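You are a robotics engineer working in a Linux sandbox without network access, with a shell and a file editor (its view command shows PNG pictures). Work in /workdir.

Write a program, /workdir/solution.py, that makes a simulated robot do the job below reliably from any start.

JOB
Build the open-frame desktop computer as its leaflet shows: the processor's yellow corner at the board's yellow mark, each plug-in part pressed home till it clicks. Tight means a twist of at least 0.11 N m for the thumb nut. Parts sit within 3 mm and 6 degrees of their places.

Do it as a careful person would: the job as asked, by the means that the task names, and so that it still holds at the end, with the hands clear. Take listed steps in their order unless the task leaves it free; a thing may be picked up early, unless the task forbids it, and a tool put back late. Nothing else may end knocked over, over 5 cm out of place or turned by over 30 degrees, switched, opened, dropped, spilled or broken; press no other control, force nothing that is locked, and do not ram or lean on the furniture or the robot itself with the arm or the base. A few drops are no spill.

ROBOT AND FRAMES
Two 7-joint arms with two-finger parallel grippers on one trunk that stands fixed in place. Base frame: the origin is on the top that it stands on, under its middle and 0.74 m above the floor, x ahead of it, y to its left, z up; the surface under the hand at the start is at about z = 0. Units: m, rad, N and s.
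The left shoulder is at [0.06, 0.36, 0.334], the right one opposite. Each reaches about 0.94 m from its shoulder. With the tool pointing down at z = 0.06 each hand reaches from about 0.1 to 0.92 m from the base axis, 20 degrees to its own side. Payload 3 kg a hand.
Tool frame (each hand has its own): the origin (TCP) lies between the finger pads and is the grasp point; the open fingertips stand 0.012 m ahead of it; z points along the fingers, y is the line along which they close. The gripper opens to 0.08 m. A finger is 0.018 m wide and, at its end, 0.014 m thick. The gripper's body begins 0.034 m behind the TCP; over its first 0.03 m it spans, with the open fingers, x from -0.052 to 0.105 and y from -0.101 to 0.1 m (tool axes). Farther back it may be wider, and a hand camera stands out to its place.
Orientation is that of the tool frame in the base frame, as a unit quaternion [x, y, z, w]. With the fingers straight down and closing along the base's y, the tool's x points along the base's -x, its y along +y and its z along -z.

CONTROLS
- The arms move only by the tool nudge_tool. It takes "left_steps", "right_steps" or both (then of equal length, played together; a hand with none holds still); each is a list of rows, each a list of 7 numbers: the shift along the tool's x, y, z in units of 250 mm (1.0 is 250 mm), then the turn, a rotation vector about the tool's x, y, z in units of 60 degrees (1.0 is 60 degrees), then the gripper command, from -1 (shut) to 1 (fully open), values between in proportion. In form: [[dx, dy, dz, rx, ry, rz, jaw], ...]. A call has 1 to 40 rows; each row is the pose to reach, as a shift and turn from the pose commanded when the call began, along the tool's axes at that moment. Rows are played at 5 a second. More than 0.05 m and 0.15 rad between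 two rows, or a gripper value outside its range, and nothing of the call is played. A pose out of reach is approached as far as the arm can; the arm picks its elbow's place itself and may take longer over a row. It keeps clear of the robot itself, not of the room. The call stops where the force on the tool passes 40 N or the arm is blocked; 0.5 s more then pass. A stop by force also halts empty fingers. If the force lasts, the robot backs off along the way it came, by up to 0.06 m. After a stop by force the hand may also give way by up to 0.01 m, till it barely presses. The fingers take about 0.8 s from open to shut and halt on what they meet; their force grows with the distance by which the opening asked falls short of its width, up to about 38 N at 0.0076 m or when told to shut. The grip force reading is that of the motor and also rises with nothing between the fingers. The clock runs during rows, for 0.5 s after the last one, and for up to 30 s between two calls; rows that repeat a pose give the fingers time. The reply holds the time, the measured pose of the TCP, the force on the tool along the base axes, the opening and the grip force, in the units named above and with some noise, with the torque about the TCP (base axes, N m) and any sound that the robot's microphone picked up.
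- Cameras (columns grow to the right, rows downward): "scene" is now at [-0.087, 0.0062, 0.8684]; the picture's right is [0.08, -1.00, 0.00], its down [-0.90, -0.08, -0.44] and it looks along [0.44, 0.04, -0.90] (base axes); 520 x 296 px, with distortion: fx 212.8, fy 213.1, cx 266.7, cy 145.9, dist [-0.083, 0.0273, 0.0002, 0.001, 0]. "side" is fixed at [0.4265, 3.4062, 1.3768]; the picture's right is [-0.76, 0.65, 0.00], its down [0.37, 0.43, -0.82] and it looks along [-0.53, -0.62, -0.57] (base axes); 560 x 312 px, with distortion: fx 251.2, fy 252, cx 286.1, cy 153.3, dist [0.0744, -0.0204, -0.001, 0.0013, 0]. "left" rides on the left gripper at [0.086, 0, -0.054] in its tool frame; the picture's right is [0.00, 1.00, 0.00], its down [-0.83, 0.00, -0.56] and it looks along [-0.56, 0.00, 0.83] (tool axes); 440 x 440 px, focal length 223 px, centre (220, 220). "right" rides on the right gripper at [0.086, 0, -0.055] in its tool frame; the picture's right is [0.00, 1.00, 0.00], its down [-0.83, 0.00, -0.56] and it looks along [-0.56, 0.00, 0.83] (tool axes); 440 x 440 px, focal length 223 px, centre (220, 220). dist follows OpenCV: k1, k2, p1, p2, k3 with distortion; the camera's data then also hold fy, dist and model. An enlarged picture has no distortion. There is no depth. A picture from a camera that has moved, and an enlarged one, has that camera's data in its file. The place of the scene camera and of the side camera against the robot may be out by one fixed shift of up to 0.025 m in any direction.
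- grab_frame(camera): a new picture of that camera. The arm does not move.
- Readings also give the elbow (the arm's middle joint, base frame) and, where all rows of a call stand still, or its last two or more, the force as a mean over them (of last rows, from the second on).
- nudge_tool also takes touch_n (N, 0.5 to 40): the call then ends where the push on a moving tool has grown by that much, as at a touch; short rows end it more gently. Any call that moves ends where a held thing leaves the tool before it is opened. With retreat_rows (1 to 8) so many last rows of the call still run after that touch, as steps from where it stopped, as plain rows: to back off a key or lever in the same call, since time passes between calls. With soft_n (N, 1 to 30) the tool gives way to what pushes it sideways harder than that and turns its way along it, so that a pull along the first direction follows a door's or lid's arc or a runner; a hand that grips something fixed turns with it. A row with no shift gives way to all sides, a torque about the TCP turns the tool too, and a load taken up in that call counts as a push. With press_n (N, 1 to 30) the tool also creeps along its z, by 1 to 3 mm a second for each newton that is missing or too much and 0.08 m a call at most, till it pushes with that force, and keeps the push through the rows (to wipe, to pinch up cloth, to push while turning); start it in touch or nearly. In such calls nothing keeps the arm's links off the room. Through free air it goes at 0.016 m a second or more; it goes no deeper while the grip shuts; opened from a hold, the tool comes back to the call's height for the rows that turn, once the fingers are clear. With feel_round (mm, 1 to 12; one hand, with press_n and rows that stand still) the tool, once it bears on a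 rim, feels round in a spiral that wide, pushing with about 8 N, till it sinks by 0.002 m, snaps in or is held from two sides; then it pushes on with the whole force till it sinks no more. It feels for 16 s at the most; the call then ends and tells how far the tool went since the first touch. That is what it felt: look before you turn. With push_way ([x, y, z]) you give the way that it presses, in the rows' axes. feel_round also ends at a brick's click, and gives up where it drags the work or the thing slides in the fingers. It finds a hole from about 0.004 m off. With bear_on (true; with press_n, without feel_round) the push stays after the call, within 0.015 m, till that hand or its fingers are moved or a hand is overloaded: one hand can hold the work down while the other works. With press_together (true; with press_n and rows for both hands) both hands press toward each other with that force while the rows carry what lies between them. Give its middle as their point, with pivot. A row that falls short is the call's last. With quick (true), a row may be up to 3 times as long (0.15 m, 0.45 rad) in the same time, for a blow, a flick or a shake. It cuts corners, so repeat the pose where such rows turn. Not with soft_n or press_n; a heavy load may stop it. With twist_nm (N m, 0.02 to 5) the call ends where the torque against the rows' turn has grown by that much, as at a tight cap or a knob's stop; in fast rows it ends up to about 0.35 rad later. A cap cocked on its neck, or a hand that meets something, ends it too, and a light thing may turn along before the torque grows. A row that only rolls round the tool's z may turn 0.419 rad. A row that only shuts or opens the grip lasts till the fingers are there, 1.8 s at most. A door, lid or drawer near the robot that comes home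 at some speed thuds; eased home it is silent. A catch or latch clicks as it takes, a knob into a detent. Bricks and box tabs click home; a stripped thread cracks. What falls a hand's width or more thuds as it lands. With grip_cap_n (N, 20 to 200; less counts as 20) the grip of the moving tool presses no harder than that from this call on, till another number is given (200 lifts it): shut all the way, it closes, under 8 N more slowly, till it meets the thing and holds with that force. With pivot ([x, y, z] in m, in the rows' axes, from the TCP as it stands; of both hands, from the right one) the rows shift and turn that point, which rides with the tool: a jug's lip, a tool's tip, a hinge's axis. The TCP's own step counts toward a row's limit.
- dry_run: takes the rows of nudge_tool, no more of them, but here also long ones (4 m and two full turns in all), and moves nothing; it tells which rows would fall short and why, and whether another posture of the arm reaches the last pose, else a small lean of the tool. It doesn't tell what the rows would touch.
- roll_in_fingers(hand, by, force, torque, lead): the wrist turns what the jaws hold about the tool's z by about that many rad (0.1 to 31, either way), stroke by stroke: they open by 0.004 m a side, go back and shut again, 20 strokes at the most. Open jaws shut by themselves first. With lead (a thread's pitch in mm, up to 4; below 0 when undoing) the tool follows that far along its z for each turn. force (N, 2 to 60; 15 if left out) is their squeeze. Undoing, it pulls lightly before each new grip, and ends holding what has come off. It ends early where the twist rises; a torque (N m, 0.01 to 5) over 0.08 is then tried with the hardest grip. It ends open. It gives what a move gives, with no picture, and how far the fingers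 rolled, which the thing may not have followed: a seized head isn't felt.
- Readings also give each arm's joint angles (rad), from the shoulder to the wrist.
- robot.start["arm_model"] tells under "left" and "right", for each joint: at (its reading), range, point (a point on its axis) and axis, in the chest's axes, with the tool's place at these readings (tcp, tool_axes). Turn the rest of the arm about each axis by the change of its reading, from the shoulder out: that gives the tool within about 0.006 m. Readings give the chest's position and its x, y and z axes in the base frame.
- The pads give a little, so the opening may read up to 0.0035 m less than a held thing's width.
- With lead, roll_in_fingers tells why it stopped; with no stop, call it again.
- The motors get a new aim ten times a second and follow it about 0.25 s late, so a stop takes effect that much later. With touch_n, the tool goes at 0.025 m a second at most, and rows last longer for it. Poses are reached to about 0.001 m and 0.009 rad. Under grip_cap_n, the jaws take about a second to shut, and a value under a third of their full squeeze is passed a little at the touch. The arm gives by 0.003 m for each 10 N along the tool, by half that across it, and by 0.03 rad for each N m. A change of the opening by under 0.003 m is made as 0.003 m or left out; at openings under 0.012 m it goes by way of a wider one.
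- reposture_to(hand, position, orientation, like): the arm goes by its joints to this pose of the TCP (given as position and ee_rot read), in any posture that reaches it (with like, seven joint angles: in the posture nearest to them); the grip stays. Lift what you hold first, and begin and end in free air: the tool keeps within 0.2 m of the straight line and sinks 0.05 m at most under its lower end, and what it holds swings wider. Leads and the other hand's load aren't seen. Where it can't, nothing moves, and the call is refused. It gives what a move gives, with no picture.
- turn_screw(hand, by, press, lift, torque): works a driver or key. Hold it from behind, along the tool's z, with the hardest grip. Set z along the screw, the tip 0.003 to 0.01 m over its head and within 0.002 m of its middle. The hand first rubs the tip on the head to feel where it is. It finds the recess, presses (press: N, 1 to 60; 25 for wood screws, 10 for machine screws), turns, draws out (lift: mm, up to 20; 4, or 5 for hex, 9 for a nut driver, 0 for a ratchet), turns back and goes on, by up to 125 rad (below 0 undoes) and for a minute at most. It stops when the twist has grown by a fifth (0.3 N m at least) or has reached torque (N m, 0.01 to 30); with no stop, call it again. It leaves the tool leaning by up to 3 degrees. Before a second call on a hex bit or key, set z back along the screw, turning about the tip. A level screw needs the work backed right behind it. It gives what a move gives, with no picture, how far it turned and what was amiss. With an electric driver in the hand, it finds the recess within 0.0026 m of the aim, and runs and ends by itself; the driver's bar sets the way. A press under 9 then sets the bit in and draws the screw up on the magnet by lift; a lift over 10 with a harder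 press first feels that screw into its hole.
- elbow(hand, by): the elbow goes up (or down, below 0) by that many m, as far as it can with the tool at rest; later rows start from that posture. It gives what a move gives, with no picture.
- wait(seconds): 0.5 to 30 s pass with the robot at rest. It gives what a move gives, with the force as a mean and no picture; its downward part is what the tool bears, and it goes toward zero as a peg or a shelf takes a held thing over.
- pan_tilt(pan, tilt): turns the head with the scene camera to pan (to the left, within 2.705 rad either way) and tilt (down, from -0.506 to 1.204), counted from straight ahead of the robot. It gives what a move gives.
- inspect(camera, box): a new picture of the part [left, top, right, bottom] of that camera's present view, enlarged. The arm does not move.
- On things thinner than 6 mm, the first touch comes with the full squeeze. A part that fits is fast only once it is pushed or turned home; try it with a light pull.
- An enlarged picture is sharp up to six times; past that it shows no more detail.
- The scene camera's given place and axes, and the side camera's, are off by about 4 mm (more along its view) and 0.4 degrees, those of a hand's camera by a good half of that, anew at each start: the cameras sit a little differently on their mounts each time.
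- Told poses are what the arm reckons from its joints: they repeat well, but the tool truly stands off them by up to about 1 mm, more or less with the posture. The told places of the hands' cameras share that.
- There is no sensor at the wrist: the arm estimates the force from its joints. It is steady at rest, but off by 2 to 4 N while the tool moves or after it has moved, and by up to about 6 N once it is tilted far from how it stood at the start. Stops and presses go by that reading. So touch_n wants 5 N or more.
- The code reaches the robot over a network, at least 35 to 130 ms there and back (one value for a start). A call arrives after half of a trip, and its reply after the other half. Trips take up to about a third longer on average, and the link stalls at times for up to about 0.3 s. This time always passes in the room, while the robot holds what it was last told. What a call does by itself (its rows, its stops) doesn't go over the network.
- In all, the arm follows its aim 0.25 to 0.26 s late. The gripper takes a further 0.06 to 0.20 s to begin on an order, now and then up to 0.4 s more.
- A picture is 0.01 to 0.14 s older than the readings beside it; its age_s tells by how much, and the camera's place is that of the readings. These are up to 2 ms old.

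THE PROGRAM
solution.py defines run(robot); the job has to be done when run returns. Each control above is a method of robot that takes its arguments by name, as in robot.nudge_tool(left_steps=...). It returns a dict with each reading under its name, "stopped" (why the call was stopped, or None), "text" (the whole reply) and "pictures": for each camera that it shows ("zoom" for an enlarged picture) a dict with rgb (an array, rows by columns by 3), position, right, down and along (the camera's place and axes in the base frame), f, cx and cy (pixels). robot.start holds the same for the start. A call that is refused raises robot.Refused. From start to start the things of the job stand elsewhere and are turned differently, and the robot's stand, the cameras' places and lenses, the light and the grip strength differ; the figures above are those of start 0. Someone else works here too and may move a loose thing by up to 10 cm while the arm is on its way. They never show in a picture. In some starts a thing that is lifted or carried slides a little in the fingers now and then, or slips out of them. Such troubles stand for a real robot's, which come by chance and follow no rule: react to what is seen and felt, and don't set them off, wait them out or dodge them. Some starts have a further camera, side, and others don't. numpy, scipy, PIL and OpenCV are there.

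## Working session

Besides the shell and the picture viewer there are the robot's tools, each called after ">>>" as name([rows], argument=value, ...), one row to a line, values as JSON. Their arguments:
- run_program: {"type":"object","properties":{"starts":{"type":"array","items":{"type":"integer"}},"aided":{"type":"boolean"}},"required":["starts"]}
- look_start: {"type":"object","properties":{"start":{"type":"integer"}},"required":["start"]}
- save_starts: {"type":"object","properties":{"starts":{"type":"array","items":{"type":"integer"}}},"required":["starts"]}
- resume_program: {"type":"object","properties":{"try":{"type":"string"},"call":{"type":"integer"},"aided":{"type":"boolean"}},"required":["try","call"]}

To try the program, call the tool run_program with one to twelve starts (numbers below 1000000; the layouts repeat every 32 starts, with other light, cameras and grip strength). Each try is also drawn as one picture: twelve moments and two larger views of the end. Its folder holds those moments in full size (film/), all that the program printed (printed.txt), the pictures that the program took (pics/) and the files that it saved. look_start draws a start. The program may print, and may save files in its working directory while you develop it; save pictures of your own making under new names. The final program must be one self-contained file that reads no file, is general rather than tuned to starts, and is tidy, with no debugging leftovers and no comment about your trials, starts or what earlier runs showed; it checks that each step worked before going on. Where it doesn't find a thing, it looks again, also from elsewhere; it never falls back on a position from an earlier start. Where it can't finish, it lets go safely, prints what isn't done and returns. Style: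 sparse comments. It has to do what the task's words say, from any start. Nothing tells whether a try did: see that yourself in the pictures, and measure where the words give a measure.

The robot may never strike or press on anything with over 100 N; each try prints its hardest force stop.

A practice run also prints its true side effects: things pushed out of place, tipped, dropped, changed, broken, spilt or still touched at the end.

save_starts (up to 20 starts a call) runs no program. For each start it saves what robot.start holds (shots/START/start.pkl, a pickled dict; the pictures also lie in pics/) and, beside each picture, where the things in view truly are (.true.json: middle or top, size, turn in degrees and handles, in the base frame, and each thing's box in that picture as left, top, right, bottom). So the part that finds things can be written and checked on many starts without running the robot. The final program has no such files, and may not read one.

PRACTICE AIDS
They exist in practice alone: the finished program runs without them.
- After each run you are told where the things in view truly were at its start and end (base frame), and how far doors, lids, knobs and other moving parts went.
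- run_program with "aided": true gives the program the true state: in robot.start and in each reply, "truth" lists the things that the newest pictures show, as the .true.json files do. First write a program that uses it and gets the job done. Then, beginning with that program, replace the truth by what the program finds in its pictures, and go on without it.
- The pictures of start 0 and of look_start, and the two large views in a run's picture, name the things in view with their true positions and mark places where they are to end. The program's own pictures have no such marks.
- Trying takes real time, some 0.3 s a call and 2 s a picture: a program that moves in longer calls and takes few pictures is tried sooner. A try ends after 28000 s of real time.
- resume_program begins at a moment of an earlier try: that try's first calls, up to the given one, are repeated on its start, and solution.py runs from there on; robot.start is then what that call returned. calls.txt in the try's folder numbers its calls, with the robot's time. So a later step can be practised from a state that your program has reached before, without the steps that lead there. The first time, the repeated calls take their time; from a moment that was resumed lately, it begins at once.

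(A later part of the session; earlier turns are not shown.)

```bash
cd /workdir && cat dev/p3_arm.py dev/p4_hand.py
```

```text
# ---------------------------------------------------------------- arm postures and paths

MOUNT = pose(86.0, 0, -54.5) @ pose(ry=-34.1) @ pose(rz=90)
HAND_BALLS = np.array([(0, y, -68, 38) for y in (-68, -23, 23, 68)] + [(82, 0, -66, 30), (45, 0, -88, 22)]
                      + [(0, y, -9, 21) for y in (-48, -16, 16, 48)], float)


def hand_down(x, y, z, yaw=0.0, lean=0.0):
    """Fingers down, the camera toward the robot at yaw 0; a lean of 34 has the camera look straight down."""
    return pose(x, y, z, rz=yaw) @ pose(ry=180 + lean)


def beads(a, b, radius):
    n = int(norm(np.subtract(b, a)) / radius) + 2
    return np.c_[np.linspace(a, b, n), np.full(n, radius)]


STAND = np.vstack([beads((5, 0, 120), (-160, 0, 830), 22), beads((-80, 0, 100), (42, 0, 100), 35),
                   [(0, 0, 30, 54), (-120, 0, 890, 75)]]
                  + [np.r_[beads((60, y, 130), (60, y, 300), 60), beads((55, y, 35), (-20, y, 35), 80)]
                     for y in (-360, 360)])


class Chain:
    """One arm's kinematics, with balls that cover its links."""

    def __init__(self, model, chest):
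        self.at, self.limits = np.array(model['at']), np.array(model['range'])
        self.points = P = apply(chest, 1000 * np.array(model['point']))
        self.axes = A = unit(np.array(model['axis']))
        tool = pose(*(1000 * np.array(model['tcp'])))
        tool[:3, :3] = Rotation.from_matrix(np.array(model['tool_axes']).T).as_matrix()
        self.tool = chest @ tool
        self.K = np.array([np.cross(np.eye(3), a) for a in A])
        fore = A[4] * np.sign(A[4] @ (P[4] - P[3]))
        balls = [(0, P[0] + s * A[1], 62) for s in (-55, 55)]
        balls += [(2, P[0] + t * (P[2] - P[0]), 60) for t in (0.3, 0.55, 0.8)]
        balls += [(2, P[3] + s * A[3], 62) for s in (-55, 55)]
        balls += [(4, P[4] - d * fore, 60) for d in (320, 250, 190)]
        balls += [(4, P[4] - d * fore + s * A[5], r) for d, r in ((125, 42), (62, 46), (0, 52)) for s in (-55, 55)]
        balls += [(6, apply(self.tool, (0, 0, -d)), 48) for d in (250, 187, 125)]
        balls += [(6, apply(self.tool, b[:3]), b[3]) for b in HAND_BALLS]
        self.link, self.middles, self.radii = (np.array(column) for column in zip(*balls))

    def links(self, Q):
        d = (np.atleast_2d(Q) - self.at)[..., None, None]
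        L = np.tile(np.eye(4), (len(d), 7, 1, 1))
        L[..., :3, :3] += np.sin(d) * self.K + (1 - np.cos(d)) * (self.K @ self.K)
        L[..., :3, 3] = self.points - (L[..., :3, :3] @ self.points[..., None])[..., 0]
        for i in range(1, 7):
            L[:, i] = L[:, i - 1] @ L[:, i]
        return L

    def tools(self, Q):
        return self.links(Q)[:, 6] @ self.tool

    def balls(self, Q, load=()):
        load = np.reshape(load, (-1, 4))
        L = self.links(Q)[:, np.r_[self.link, np.full(len(load), 6)]]
        middles = np.vstack([self.middles, apply(self.tool, load[:, :3])])
        return (L[..., :3, :3] @ middles[..., None])[..., 0] + L[..., :3, 3], np.r_[self.radii, load[:, 3]]

    def solve(self, T, Q, swing=None, rounds=45):
        """Joint angles for T from each seed in Q; `swing` asks for the elbow that far out of the upright plane."""
        Q = np.array(Q, float)
        swing = np.full(len(Q), np.nan) if swing is None else swing
        side = unit(np.cross((0, 0, 1), T[:3, 3] - 200 * T[:3, 2] - self.points[0]))
        for i in range(rounds + 1):
            L = self.links(Q)
            F = L[:, 6] @ self.tool
            a = (L[..., :3, :3] @ self.axes[..., None])[..., 0]
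            p = (L[..., :3, :3] @ self.points[..., None])[..., 0] + L[..., :3, 3]
            error = np.c_[(T[:3, 3] - F[:, :3, 3]) / 300,
                          Rotation.from_matrix(T[:3, :3] @ F[:, :3, :3].transpose(0, 2, 1)).as_rotvec()]
            if i == rounds:
                return Q, norm(error, axis=1) < 1.5e-3
            asked = np.isfinite(swing) * (0.4 if i < rounds - 10 else 0.0)
            row = (np.cross(a, p[:, 3:4] - p) @ side) * (np.arange(7) < 3) / 300 * asked[:, None]
            J = np.concatenate([np.cross(a, F[:, None, :3, 3] - p) / 300, a, row[..., None]], 2)
            error = np.c_[error, asked * (np.nan_to_num(swing) - (p[:, 3] - self.points[0]) @ side) / 300]
            for _ in range(2):
                step = np.linalg.solve(J @ J.transpose(0, 2, 1) + 2e-4 * np.eye(7), J @ error[..., None])[..., 0]
                stuck = ((Q <= self.limits[:, 0] + 0.03) & (step < 0)) | ((Q >= self.limits[:, 1] - 0.03) & (step > 0))
                if not stuck.any():
                    break
                J = J * ~stuck[..., None]
            step *= np.minimum(1, 0.4 / (norm(step, axis=1, keepdims=True) + 1e-9))
            Q = np.clip(Q + step, self.limits[:, 0] + 0.03, self.limits[:, 1] - 0.03)

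    def postures(self, T, near, spare=0):
        way = T[:3, 3] - 200 * T[:3, 2] - self.points[0]
        heading = np.arctan2(way[1], way[0]) * self.axes[0, 2]
        seeds = [(s, heading, 0.25, 0, 2.3, 0, 0.9, roll) for s in (0, -90, 90, -190, 190) for roll in (-2.6, -0.8, 1.0)]
        loose = np.vstack([near, np.random.default_rng(spare).uniform(*self.limits.T, (spare, 7))])
        seeds = np.vstack([seeds, np.c_[np.full(len(loose), np.nan), loose]])
        Q, solved = self.solve(T, seeds[:, 1:], seeds[:, 0])
        return Q[solved]

    def strain(self, Q):
        margin = np.minimum(Q - self.limits[:, 0], self.limits[:, 1] - Q)
        wanted = np.array([0.3, 0.3, 0.3, 0.14, 0.3, 0.3, 0.3])
        elbow = self.balls(Q)[0][:, 5:7, 2].mean(1)
        return (3 * (np.maximum(0, 1 - margin / wanted) ** 2).sum(1) + 0.35 * np.abs(Q[:, [2, 4]]).sum(1)
                + np.maximum(0, 560 - elbow) / 200)


def box_distance(P, T, half):
    d = np.abs(apply(inv(T), P)) - half
    return norm(np.maximum(d, 0), axis=-1) + np.minimum(d.max(-1), 0)


def ball_distance(P, balls):
    square = (P * P).sum(-1)[..., None] + (balls[:, :3] ** 2).sum(1) - 2 * P @ balls[:, :3].T
    return (np.sqrt(np.maximum(square, 0)) - balls[:, 3]).min(-1)


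class Space:
    """What an arm has to keep off: the room's boxes, the things' boxes, the robot's stand and the other arm."""

    def __init__(self, chain, room, things, other, load=()):
        self.chain, self.room, self.things, self.load = chain, room, things, load
        self.balls = np.vstack([STAND, np.reshape(other, (-1, 4))])

    def clearance(self, Q, in_transit=True):
        B, r = self.chain.balls(Q, self.load)
        P, r = B[:, 2:], r[2:]
        hand = len(self.chain.radii) - len(HAND_BALLS) - 2
        own = ball_distance(P[:, 5:], self.balls) - r[5:] - 20 * (np.arange(5, len(r)) < hand + 6)
        far = ball_distance(P[:, :5], self.balls[np.abs(self.balls[:, 1] - self.chain.points[0, 1]) > 1]) - r[:5]
        upper = norm(P[:, hand - 3:, None] - B[:, None, :5], axis=-1).min(2) - 60 - r[hand - 3:]
        wrist = norm(P[:, 8:hand, None] - B[:, None, :3], axis=-1).min(2) - 90 - r[8:hand]
        free = np.min([box_distance(P, *b) for b in self.room], 0) - r
        low = np.min([P[..., 2]] + [box_distance(P, *b) for b in self.things], 0) - r
        if not in_transit:
            own, free, low = own[:, :hand + 1], free[:, :hand + 6], low[:, :hand]
        return np.hstack([own, far, upper, wrist, free, low]).min(1)

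    def passable(self, a, b, margin):
        return self.clearance(np.linspace(a, b, int(np.abs(b - a).max() / 0.03) + 2)).min() > margin

    def path(self, a, b, seed=0):
        margin = min(18.0, self.clearance(np.array([a, b])).min() - 2.0)
        if self.passable(a, b, margin):
            return [a, b]
        rng = np.random.default_rng(seed)
        trees = [[(a, None)], [(b, None)]]
        for k in range(900):
            middle = a + rng.uniform() * (b - a)
            aim = np.clip(middle + rng.normal(size=7) * min(1.2, 0.15 + k / 150), *(self.chain.limits.T + [[0.1], [-0.1]]))
            tips = []
            for tree in (trees if k % 2 else trees[::-1]):
                node = min(tree, key=lambda n: norm(n[0] - aim))
                line = np.linspace(node[0], aim, int(np.abs(aim - node[0]).max() / 0.03) + 2)
                blocked = np.flatnonzero(self.clearance(line) <= margin)
                if len(blocked):
                    if blocked[0] < 6:
                        break
                    aim = line[blocked[0] - 3]
                tree.append((aim, node))
                tips.append((tree[-1], not len(blocked)))
            if len(tips) == 2 and tips[1][1]:
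                halves = [[], []]
                for half, (node, _) in zip(halves, tips if k % 2 else tips[::-1]):
                    while node:
                        half.append(node[0])
                        node = node[1]
                return self.shortened(halves[0][::-1] + halves[1][1:], margin)
        return None

    def shortened(self, path, margin):
        for _ in range(2):
            points = [q for a, b in zip(path, path[1:]) for q in np.linspace(a, b, 4)[:-1]] + [path[-1]]
            path, i = [points[0]], 0
            while i < len(points) - 1:
                i = next((j for j in range(len(points) - 1, i + 1, -1) if self.passable(points[i], points[j], margin)), i + 1)
                path.append(points[i])
            path = path[::-1]
        return path


# ---------------------------------------------------------------- one arm with its hand and camera

# Stretches of a pad's outline: both ends and the way out of the pad.
PAD_EDGES = np.array([((8.8, 2.5, 9.3), (8.8, 8, 9.3), (0, 0, 1)), ((8.8, 9.5, 7.5), (8.8, 9.5, -3), (0, 1, 0)),
                      ((-8, 2.5, -6.2), (-8, 7, -6.2), (0, 0, -1)), ((-0.6, 8.1, -6.2), (-6.6, 8.1, -6.2), (0, 1, 0))])


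@functools.lru_cache(None)
def hand_shape(opening):
    solids = [box(-26, 26, -101, 101, -110, -34, 'finger'), box(-52, 0, -20, 20, -90, -36, 'finger'),
              box(0, 105, -18, 18, -100, -34, 'finger')]
    outline = [(9, 0, 12), (9, 14, 12), (9, 0, -5), (10.5, 25, -22), (10.5, 25, -34), (10.5, 11, -34)]
    return Shape(solids + [Solid([(a * x, side * (opening / 2 + y), z) for x, y, z in outline for a in (-1, 1)], 'finger')
                           for side in (-1, 1)], step=4)


@functools.lru_cache(None)
def finger_shape(opening):
    return Shape(hand_shape(opening).solids[-2:], step=4)


def clearance(shape, T, things):
    """How far the shape at pose T keeps off these (shape, pose) pairs, counted up to 10 mm."""
    least = 10.0
    for other, S in things:
        M = inv(S) @ T
        if box_distance(apply(M, shape.middle), pose(*other.middle), other.half) < norm(shape.half) + 10:
            edges = apply(inv(M), other.samples[:, :3])
            edges = edges[(np.abs(edges - shape.middle) < shape.half + 10).all(1)]
            least = min(least, other.distance(apply(M, shape.points)).min(), shape.distance(edges).min(initial=10))
    return least


def camera_pose(picture):
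    T = pose(*(1000 * np.array(picture['position'])))
    T[:3, :3] = Rotation.from_matrix(np.c_[picture['right'], picture['down'], picture['along']]).as_matrix()
    return T


def pad_shift(view, tool, opening):
    """How far the dark finger pads seem to stand off their place, in the tool's axes, and how well they showed."""
    ends = np.array([(edge + np.outer((1, 1, 0), (0, opening / 2, 0))) * (1, side, 1) for edge in PAD_EDGES for side in (-1, 1)])
    a, b, out = (view.project(apply(tool, P)) for P in (ends[:, 0], ends[:, 1], ends[:, 0] + ends[:, 2]))
    across = unit(b - a) @ np.array([[0.0, 1.0], [-1.0, 0.0]])
    across = (across * np.sign((across * (out - a)).sum(1, keepdims=True)))[:, None]
    points, best = np.linspace(ends[:, 0], ends[:, 1], 8), np.zeros(3)
    for span, grain, step in (10, 0.8, 3.0), (1.6, 0.2, 1.2), (0.4, 0.05, 1.0):
        shifts = best + grid((span, span, 1.4 * span), grain) @ MOUNT[:3, :3].T
        uv = view.project(apply(tool, points[:, :, None] + shifts))
        inner, outer = (view.sample(uv + k * step * across, 0.7 * step)[..., 0] for k in (-1, 1))
        rise = (np.exp(outer) - np.exp(inner)).mean(0)
        if step > 2:
            scores = (np.clip(outer - inner, -0.4, 0.6) - 0.3 * inner).mean((0, 1))
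        else:
            scores = (rise / (np.abs(rise).max(1, keepdims=True) + 2)).mean(0)
        best = shifts[scores.argmax()]
    return best, scores.max()


def hand_looking(eye, target, yaw=0.0):
    along = unit(np.subtract(target, eye))
    right = unit(np.cross(pose(rz=yaw)[:3, 0], along))
    T = pose(*eye)
    T[:3, :3] = np.c_[right, np.cross(along, right), along]
    return T @ inv(MOUNT)


class Arm:
    """`T` is the tool's measured pose, `aim` its commanded one, `camera` the camera's true pose on the tool."""

    def __init__(self, robot, side, bench):
        self.robot, self.side, self.bench = robot, side, bench
        self.chain = Chain(robot.start['arm_model'][side], pose(*(1000 * np.array(robot.start['chest position']))))
        self.home = hand_down(260, self.chain.points[0, 1], 480)
        self.jaw, self.other = 80.0, None
        self.read(robot.start)
        self.aim = self.T
        self.camera = self.told = inv(self.T) @ camera_pose(robot.start['pictures'][side])

    def read(self, reply):
        def value(name):
            return np.array(reply[f'{self.side}_{name}'], float)
        self.T = pose(*(1000 * value('position')))
        self.T[:3, :3] = Rotation.from_quat(value('ee_rot')).as_matrix()
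        self.q, self.width = value('joint angles'), 1000 * float(value('grip_width'))
        self.force, self.moment = value('contact_force'), value('moment')
        self.stopped, self.text = reply['stopped'], reply['text']

    @property
    def held(self):
        return next((thing for thing in self.bench.things if thing.on is self), None)

    def play(self, rows, **options):
        """Runs through rows of (pose, opening); tells whether it got to the end."""
        steps = [[*(untwist(inv(self.aim) @ T) / np.repeat([250, 60], 3)).tolist(), float(jaw) / 40 - 1] for T, jaw in rows]
        self.read(self.robot.nudge_tool(**{self.side + '_steps': steps}, **options))
        poses, self.jaw = [self.aim] + [T for T, _ in rows], rows[-1][1]
        arrived = not self.stopped and 'out of reach' not in self.text
        if "row's line" in self.text:
            line = [a @ twist(k * untwist(inv(a) @ b)) for a, b in zip(poses, poses[1:]) for k in np.linspace(0, 1, 30)]
            self.aim = min(line, key=lambda T: norm((T - self.T) * (60, 60, 60, 1)))
        else:
            self.aim = poses[-1] if arrived and 'press_n' not in options else self.T
        return arrived

    def rows(self, a, b, step=25.0):
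        d = untwist(inv(a) @ b)
        n = int(max(norm(d[:3]) / step, norm(d[3:]) / 6)) + 1
        return [(a @ twist(d * (k + 1) / n), self.jaw) for k in range(n)]

    def move(self, *goals, step=25.0, **options):
        rows = [row for a, b in zip((self.aim, *goals), goals) for row in self.rows(a, b, step)]
        return all(self.play(rows[i:i + 40], **options) for i in range(0, len(rows), 40))

    def open_to(self, opening):
        self.play([(self.aim, min(opening, 80.0))])

    @property
    def load(self):
        return self.held.part.balls(self.held.local) if self.held else ()

    def space(self, other=None, hands=True):
        """With the other arm at the joint angles `other`; its hand counts only with `hands`."""
        P, r = self.other.chain.balls(self.other.q if other is None else other, self.other.load)
        count = None if hands else len(self.chain.radii) - len(HAND_BALLS) - 1
        return Space(self.chain, self.bench.room, self.bench.boxes(), np.c_[P[0], r][:count], self.load)

    def posture(self, T, space, in_transit=True, thorough=True):
        """The least awkward joint angles for T, with their cost."""
        best = np.inf, None
        for spare in (0, 60, 300) if thorough else (0,):
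            Q = self.chain.postures(T, self.q, spare)
            if len(Q):
                free = space.clearance(Q, in_transit)
                cost = self.chain.strain(Q) + np.maximum(0, 30 - free) / 15 + 0.1 * np.abs(Q - self.q).max(1)
                cost[free < 0] = np.inf
                best = min(best, (cost.min(), Q[cost.argmin()]), key=lambda pair: pair[0])
            if best[0] < 3:
                break
        return best

    def go(self, T, q=None):
        """A planned move through free air."""
        space = self.space()
        q = self.posture(T, space)[1] if q is None else q
        if q is None:
            return False
        for attempt in range(3):
            self.rise()
            path = space.path(self.q, q, attempt)
            if path and self.follow(path, T):
                return True
        log('go failed', self.side, show(T), path is None)  #dbg
        return False

    def follow(self, path, T):
        stops = [q for a, b in zip(path, path[1:]) for q in np.linspace(a, b, int(np.abs(b - a)[:6].max() / 1.2) + 2)[1:]]
        for q, goal in zip(stops, [*self.chain.tools(stops)[:-1], T]):
            try:
                self.read(self.robot.reposture_to(hand=self.side, position=(goal[:3, 3] / 1000).tolist(), like=q.tolist(),
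                                                  orientation=Rotation.from_matrix(goal[:3, :3]).as_quat().tolist()))
            except self.robot.Refused:
                return False
            self.aim = self.T if self.stopped else goal
            if self.stopped:
                return False
        return True

    def lifted(self, T, q, space, least=0.0, way=(0, 0, 1)):
        """The first pose on the way up from T that is clear of all things, with its joint angles."""
        best = -np.inf, T, q
        for height in np.arange(least, least + 141, 10):
            above = shifted(T, *(height * np.array(way)))
            (q,), (solved,) = self.chain.solve(above, [q], rounds=12)
            free = space.clearance(q)[0] - height / 40
            if solved and free > best[0]:
                best = free, above, q
            if not solved or free + height / 40 > 20:
                break
        return best

    def glide(self, *goals):
        """Short moves through free air that keep the arm's posture."""
        for T in goals:
            (q,), (solved,) = self.chain.solve(T, [self.q], rounds=20)
            if not (solved and self.follow([self.q, q], T) or self.move(T)):
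                return False
        return True

    def rise(self):
        above = self.lifted(self.aim, self.q, self.space())[1]
        if gap(above, self.aim)[0] > 1:
            self.glide(above)

    def park(self):
        if gap(self.T, self.home)[0] > 20 and not self.go(self.home):
            raise Trouble(f'the {self.side} arm found no way back')

    def look(self, zoom=1.0, at=None):
        middle = np.array([220.0, 220.0])
        if at is not None:
            P = apply(inv(self.T @ MOUNT), at)
            middle = np.clip(middle + 223 * P[:2] / max(P[2], 1), 220 / zoom, 440 - 220 / zoom)
        frame = np.clip(np.r_[middle - 220 / zoom, middle + 220 / zoom], 0, 440)
        picture = self.robot.inspect(camera=self.side, box=frame.tolist())['pictures']['zoom']
        self.T = camera_pose(picture) @ inv(self.told)
        view = View(picture, self.T @ self.camera)
        for arm in self, self.other:
            view.moving[arm] = (finger_shape if arm is self else hand_shape)(round(arm.width)), arm.T
            if arm.held:
                view.moving[arm.held] = arm.held.part.shape, arm.held.T
        return view

    def calibrate(self):
        """Finds where the camera truly sits from a picture of the fingers."""
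        self.open_to(50)
        found = []
        for lean in 0, -12, 10, -25:
            if self.go(self.home @ pose(ry=lean)):
                shift, score = pad_shift(self.look(2.1, apply(self.T, (4, 0, 2))), self.T, self.width)
                log('calibration', self.side, shift, score)  #dbg
                found += [shift] * int(score > 0.6)
                agreed = [other for other in found if norm(other - shift) < 0.6]
                if len(agreed) > 1:
                    self.camera = shifted(self.camera, *-np.mean(agreed, 0))
                    return
        raise Trouble(f'the {self.side} camera does not show the fingers well enough')

    def frame_on(self, points, margin):
        """A picture that just takes in these points."""
        P = apply(inv(self.T @ MOUNT), points)
        uv = P[:, :2] / np.maximum(P[:, 2:], 20)
        low, high = np.maximum(uv.min(0), -0.98), np.minimum(uv.max(0), 0.98)
        half = (high - low).max() / 2 + margin / np.median(P[:, 2])
        return self.look(np.clip(0.98 / half, 1, 6), apply(self.T @ MOUNT, 100 * np.r_[(low + high) / 2, 1]))
```

```bash
cd /workdir && cat dev/p5_bench.py dev/p6_grip.py
```

```text
# ---------------------------------------------------------------- what is where

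LOOSE = {CARD: 1, FAN: 1, DRIVE: 1, PAD: 1, PROCESSOR: 1, SINK: 1, BUTTON: 1, NUT: 4, SPACER: 4}


class Thing:
    """A part at a pose; it rides with the thing or arm that it is `on`."""

    def __init__(self, part, T, on=None):
        self.part, self.local, self.on = part, T, on
        self.fitted, self.refused = False, []

    @property
    def T(self):
        return self.local if self.on is None else self.on.T @ self.local

    @property
    def middle(self):
        return apply(self.T, self.part.shape.middle)

    @property
    def points(self):
        return apply(self.T, self.part.shape.points)

    def put(self, T, on):
        self.local, self.on = T if on is None else inv(on.T) @ T, on


def turned(T, about, **angles):
    return pose(*about, **angles) @ pose(*-np.asarray(about)) @ T


class Bench:
    def __init__(self, robot):
        self.robot, self.things, self.room = robot, [], []
        self.arms = [Arm(robot, side, self) for side in ('left', 'right')]
        self.arms[0].other, self.arms[1].other = self.arms[::-1]
        self.bounds = np.array([(-120.0, -760.0), (760.0, 760.0)])
        self.frame = self.board = self.holder = None

    def add(self, part, T, on=None):
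        self.things.append(Thing(part, T, on))
        return self.things[-1]

    def standing(self, *but):
        return [(thing.part.shape, thing.T) for thing in self.things if thing not in but and not isinstance(thing.on, Arm)]

    def boxes(self):
        return [(T @ pose(*shape.middle), shape.half) for shape, T in self.standing() if shape not in (LEAFLET.shape, FOOTING.shape)]

    def dress(self, views, *but):
        """Tells the views what stands in them, leaving out what is to be looked for."""
        for view in views:
            view.others = self.standing(*but, *view.moving) + [pair for key, pair in view.moving.items() if key not in but]
        return views

    def use(self, arm):
        if not arm.other.held:
            arm.other.park()

    # ---- the first look round

    def head_view(self, frame):
        picture = self.robot.inspect(camera='scene', box=frame)['pictures']['zoom']
        return View(picture, camera_pose(picture))

    def overview(self):
        """The head camera gives the walls and the three big things."""
        self.room = [(pose(1200, 0, 0), np.array([560, 2000, 2000])), (pose(0, -1020, 0), np.array([2000, 500, 2000]))]
        for arm in self.arms:
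            arm.calibrate()
        self.add(FOOTING, pose())
        for pan, tilt in (0, 1.05), (0.12, 0.95), (-0.12, 1.15):
            self.robot.pan_tilt(pan=pan, tilt=tilt)
            near, wide = self.head_view([105, 70, 415, 246]), self.head_view([40, 0, 480, 250])
            found = {part: self.big_thing(part, near) for part in (FRAME, BOARD, STOCKED)}
            leaflet = search(LEAFLET.shape, [pose(540, 0, 0, rz=-90)], [wide], grid((160, 260, 0), 6),
                             (8, 8, 15, 0.5, 0.5, 1), 'any', 6)
            log('overview', [(p.name, round(s, 2), show(T)) for p, (s, T) in found.items()], leaflet.score, show(leaflet.T))  #dbg
            if min(score for score, _ in found.values()) > 0.35 and leaflet.score > 0.45:
                break
        else:
            raise Trouble('the frame, the board, the card holder or the leaflet was not found')
        wide.others = [(LEAFLET.shape, leaflet.T)]
        mat = search(MAT.shape, [shifted(leaflet.T, 180)], [wide], grid((60, 60, 0), 6), (8, 8, 15, 0.1, 0.1, 0.5), 'any', 6)
        self.frame, self.board = self.add(FRAME, found[FRAME][1]), self.add(BOARD, found[BOARD][1])
        self.holder = self.add(HOLDER, found[STOCKED][1])
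        for part, T in IN_HOLDER:
            self.add(part, T, self.holder)
        self.leaflet = self.add(LEAFLET, pose(*leaflet.T[:2, 3], rz=-90))
        self.mat = pose(*mat.T[:2, 3])
        self.furnish()

    def big_thing(self, part, view):
        sight = Sight(view)
        T = TopView(sight, 5, self.bounds).matches(part, pose(), 1)[0][1]
        T[2, 3] = BOARD_ON_STAND if part is BOARD else 0
        fits = [refine(part.shape, T @ pose(rz=turn), [view], (8, 8, 0.1, 0.1, 0.1, 3), 'table', reach=(6, 4, 3, 2))
                for turn in (0, 90, 180, 270)]
        return max(((fit.score + 0.5 * sight.painted(part.shape, fit.T)[0], fit.T) for fit in fits), key=lambda pair: pair[0])

    def furnish(self):
        """The walls stand behind the leaflet and along the mat's right edge; the bench's far left is taken."""
        foot, y = self.leaflet.T[0, 3], self.mat[1, 3]
        self.room = [(pose(foot + 675, 0, 0), np.array([500, 2000, 2000])), (pose(0, y - 1122, 0), np.array([2000, 500, 2000])),
                     (pose(0, y + 1120, 0), np.array([2000, 500, 200])),
                     (pose(*self.leaflet.T[:2, 3], ry=27) @ pose(60, 0, 148), np.array([62, 212, 152]))]
        self.bounds = np.array([(-60, y - 630), (foot + 180, y + 610)])

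    def shift_all(self, x, y):
        for thing in self.frame, self.board, self.holder, self.leaflet:
            thing.put(shifted(thing.T, x, y), None)
        self.mat = shifted(self.mat, x, y)
        self.furnish()

    def sweep(self, phase=0):
        """Pictures from above that cover the bench."""
        (x0, y0), (x1, y1) = self.bounds
        views = []
        for arm in self.arms:
            self.use(arm)
            side = np.sign(arm.home[1, 3])
            rows = [y for y in np.linspace(y0 + 150, y1 - 150, 5 + phase % 2) if (y * side > 0) == True]
            for k, y in enumerate(sorted(rows, key=abs)):
                for x in np.linspace(x0 + 170, x1 - 230, 2 + phase % 2)[::1 if k % 2 else -1]:
                    for pull in 0.4, 0.6, 0.8:
                        eye = np.r_[(1 - pull) * np.array([x, y]) + pull * np.array([340, 250 * side]), 470 - 40 * (phase % 3)]
                        if arm.go(hand_looking(eye, (x, y, 0), 25 * (phase % 3 and (-1) ** phase))):
                            views.append(arm.look(2.0))
                            break
        return views

    def look_down(self, place, height=430.0, span=200.0, turn=0.0):
        """A picture from above that takes in `span` round the place."""
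        for arm in sorted(self.arms, key=lambda arm: abs(norm(arm.chain.points[0, :2] - place[:2]) - 400)):
            self.use(arm)
            for pull in 0.1, 0.35, 0.6, 0.85:
                eye = np.r_[(1 - pull) * place[:2] + pull * np.array([340, 0.55 * arm.home[1, 3]]), height]
                if arm.go(hand_looking(eye, place, turn)):
                    return [arm.look(np.clip(0.98 * norm(eye - place) / span, 1, 6))]
        return []

    def survey(self):
        views = self.dress(self.look_down(self.frame.middle), self.frame)
        fit = search(FRAME.shape, [self.frame.T], views, grid((39, 39, 0), 3), (5, 5, 0.1, 0.05, 0.05, 2), 'table', 3)
        if fit.score > 0.4:
            self.shift_all(*(fit.T[:2, 3] - self.frame.T[:2, 3]))
        views = self.sweep()
        for thing, shape in (self.frame, FRAME.shape), (self.board, BOARD.shape), (self.holder, STOCKED.shape):
            self.dress(views, thing, *(t for t in self.things if t.on is thing))
            fit = search(shape, [thing.T], views, grid((15, 15, 0), 3), (5, 5, 0.1, 0.05, 0.05, 2), 'table', 3)
            log('survey', thing.part.name, round(fit.score, 2), show(fit.T), show(thing.T))  #dbg
            thing.put(fit.T, None)
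        self.gather(views, LOOSE)

    def gather(self, views, wanted, fallen=False, least=0.6, shunned=()):
        """Adds the loose parts that the views show, the big ones first."""
        tops = [TopView(Sight(view), 2, self.bounds) for view in self.dress(views)]
        added = []
        for part, count in wanted.items():
            rests = part.rests + part.fallen * fallen
            leads = [lead for top in tops for lead in spot(top, part, rests, 4 if part.turns else 8, 65 if fallen else 16)]
            for score, T in sorted(leads, key=lambda lead: -lead[0]):
                middle = apply(T, part.shape.middle)
                if (score > least and sum(thing.part is part for thing in added) < count and not self.taken(part, middle)
                        and all(norm(middle - place) > 8 for place in shunned)):
                    added.append(self.add(part, T))
                    log('found', part.name, round(score, 2), show(T))  #dbg
        return added

    def taken(self, part, middle):
        for thing in self.things:
            if thing.part.body is not None and thing.part is not BOARD or thing.part is PAD and part is not PROCESSOR:
                above = apply(inv(thing.T), (*middle[:2], thing.middle[2]))
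                if not isinstance(thing.on, Arm) and (np.abs(above - thing.part.shape.middle) < thing.part.shape.half + 3).all():
                    return True
        return False


# ---------------------------------------------------------------- choosing a grip

DOWN = np.array([0, 0, -1.0])


class Seat:
    """Where a part belongs on its `base`. It meets the base `mouth` above there, and stands by itself from `stands` down."""

    def __init__(self, part, base, T, mouth, stands=0.0, clicks=True):
        self.part, self.base, self.local, self.mouth, self.stands, self.clicks = part, base, T, mouth, stands, clicks

    @property
    def T(self):
        return self.base.T @ self.local


class Grip:
    """The tool's pose in the part's frame; the fingertips reach `depth` past the face that they come from."""

    def __init__(self, T, width, depth=0.0, cost=0.0):
        self.T, self.width, self.depth, self.cost = T, width, depth, cost


@functools.lru_cache(None)
def grips(part, way, tilts=(0,)):
    """Grips that come along `way`, one of the part's axes; the best come first."""
    body, way, found = part.body, np.array(way), []
    size, middle, down = body[:, 1] - body[:, 0], body.mean(1), np.abs(way).argmax()
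    for across, sign in itertools.product({0, 1, 2} - {down}, (1, -1)):
        repeated = down == 2 and (part.turns != 1 and sign < 0 or part.turns in (0, 4) and across == 0)
        if size[across] > 68 or repeated or (part is BUTTON and across == 2):
            continue
        T = np.eye(4)
        T[:3, 1], T[:3, 2] = sign * np.eye(3)[across], way
        T[:3, 0] = np.cross(T[:3, 1], T[:3, 2])
        length = size[3 - down - across]
        depths = {min(d, size[down] - 0.3) for d in (3.3, 4.5, 6, 8, 11, 14, 18, 22)}
        offsets = np.linspace(-1, 1, 11) * max(length / 2 - 9, length / 2 + 4 if length < 45 else 0)
        if part.turns == 0 and across != 2:
            depths, offsets = (depths, [0]) if down == 2 else ([size[down] - 0.3], offsets)
        for depth, offset, tilt in itertools.product(depths, offsets, tilts):
            G = T.copy()
            G[:3, 3] = middle + way * (depth - size[down] / 2) + offset * T[:3, 0]
            overlap = min(18, length, length / 2 + 9 - abs(offset))
            cost = 7 / depth + 3 * (1 - overlap / min(18, length)) + abs(offset) / 25 + abs(tilt) / 12 + size[across] / 100
            found.append(Grip(G @ pose(ry=tilt) @ pose(z=-12), size[across], depth, cost))
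    return sorted(found, key=lambda grip: grip.cost)


def equals(part, T):
    """The poses that leave the part looking as it does at T."""
    return [T @ pose(rz=turn) for turn in np.arange(0, 360, 360 / (part.turns or 36))]


def room_for(tool, opening, things):
    hand = hand_shape(round(2 * opening) / 2)
    return min(clearance(hand, tool, things), 0.8 + apply(tool, hand.points)[:, 2].min())


def tightness(room):
    return np.inf if room < 0.3 else 1.5 / (room + 0.3)


def awkward(tool):
    return 0.1 * (1 + tool[0, 0])


def loosened(width):
    return max(12.0, width + 4)


class Plan:
    """`arm` takes the thing with `grip`; with a `second` grip it then hands it to the other arm."""

    def __init__(self, cost=np.inf, arm=None, grip=None, opening=None, tool=None, second=None):
        self.cost, self.arm, self.grip, self.opening, self.tool, self.second = cost, arm, grip, opening, tool, second


class Planner:
    def __init__(self, bench, thing):
        self.bench, self.thing, self.efforts = bench, thing, {}
        self.things = bench.standing(thing)

    def effort(self, arm, T):
        key = arm, tuple(np.round(T[:3, 3] / 30)), tuple(np.round(T[:3, :3].ravel() * 3))
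        if key not in self.efforts:
            space = Space(arm.chain, self.bench.room, [], ())
            self.efforts[key] = 0.4 * arm.posture(T, space, False, abs(T[2, 2]) < 0.8)[0]
        return self.efforts[key] + sum(9 for side, S in self.thing.refused if side == arm.side and near(S, T, 6, 20))

    def taking(self, tool, grip):
        """The cost of taking the thing with the tool there, and how far to open for it."""
        options = []
        for extra in 16, 10, 6:
            opening = max(12, min(80, grip.width + extra))
            room = room_for(tool, opening, self.things)
            options.append((tightness(room) + 4 / extra, opening))
            if room > 3:
                break
        return min(options)

    def setting(self, tool, grip, seat):
        """The cost of setting the thing down with the tool there, and how far above its seat to let go."""
        options = [(np.inf, 0.0)]
        for rise in np.unique(np.linspace(0, seat.stands, 3)):
            above = shifted(tool, z=rise)
            room = min(room_for(above, opening, self.things) for opening in (grip.width, loosened(grip.width)))
            options.append((tightness(room) + (0.7 + rise / 3 if rise else 0), rise))
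            if room > 2:
                break
        return min(options)

    def endings(self, grip, seat):
        return [(*self.setting(T @ grip.T, grip, seat), T @ grip.T) for T in equals(seat.part, seat.T)]

    def easiest(self, arm, options):
        """Of (cost, extra, tool) options, the best once the arm's effort is counted."""
        best = np.inf, None, None
        for cost, extra, tool in sorted(options, key=lambda option: option[0] + awkward(option[2])):
            if cost + awkward(tool) >= best[0]:
                break
            best = min(best, (cost + awkward(tool) + self.effort(arm, tool), extra, tool), key=lambda option: option[0])
        return best

    def direct(self, seat):
        """One hand takes the thing from above and sets it in."""
        part, best = self.thing.part, Plan()
        for grip in grips(part, tuple(DOWN), (0, -15, 15) if part.turns else (0,)) if self.thing.T[2, 2] > 0.7 else ():
            if grip.cost + 0.7 >= best.cost:
                break
            ends = self.endings(grip, seat)
            if grip.cost + min(end[0] for end in ends) + 0.4 >= best.cost:
                continue
            starts = [(*self.taking(T @ grip.T, grip), T @ grip.T) for T in equals(part, self.thing.T)]
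            for arm in self.bench.arms:
                start, end = self.easiest(arm, starts), self.easiest(arm, ends)
                if grip.cost + start[0] + end[0] < best.cost:
                    best = Plan(grip.cost + start[0] + end[0], arm, grip, *start[1:])
        return best

    def seconds(self, seat, arm):
        """The best few grips with which that arm can set the thing in, each with its cost."""
        found = []
        for grip in grips(seat.part, tuple(DOWN)):
            if found and grip.cost > found[0][0] + 1.2:
                break
            cost = grip.cost + self.easiest(arm, self.endings(grip, seat))[0]
            found = sorted(found + [(cost, grip)], key=lambda pair: pair[0])
        return [(cost, grip) for cost, grip in found[:30] if np.isfinite(cost)]

    def relayed(self, seat):
        """One hand takes the thing as it lies and hands it to the other."""
        part, best = self.thing.part, Plan()
        for arm in self.bench.arms:
            seconds = self.seconds(seat, arm.other)
            for T in equals(part, self.thing.T) if seconds else ():
                way = np.round(DOWN @ T[:3, :3] * 0.62)
                if DOWN @ T[:3, :3] @ way < (0.8 if part.turns else 0.996):
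                    continue
                for grip in grips(part, tuple(way), (0, -15, 15, -30, 30)):
                    if grip.cost + seconds[0][0] + 0.8 >= best.cost:
                        break
                    cost, opening = self.taking(T @ grip.T, grip)
                    cost += grip.cost
                    for more, second in seconds:
                        if cost + more >= best.cost:
                            break
                        total = cost + more + tightness(between(grip, second))
                        if total < best.cost and total + self.effort(arm, T @ grip.T) < best.cost:
                            best = Plan(total + self.effort(arm, T @ grip.T), arm, grip, opening, T @ grip.T, second)
        return best


def between(first, second):
    """The room between two hands that hold one part."""
    least = 10.0
    for a, b in (first.width, second.width + 10), (loosened(first.width) + 2, second.width):
        least = min(least, clearance(hand_shape(round(a)), first.T, [(hand_shape(round(b)), second.T)]))
        if least < 0.3:
            break
    return least
```

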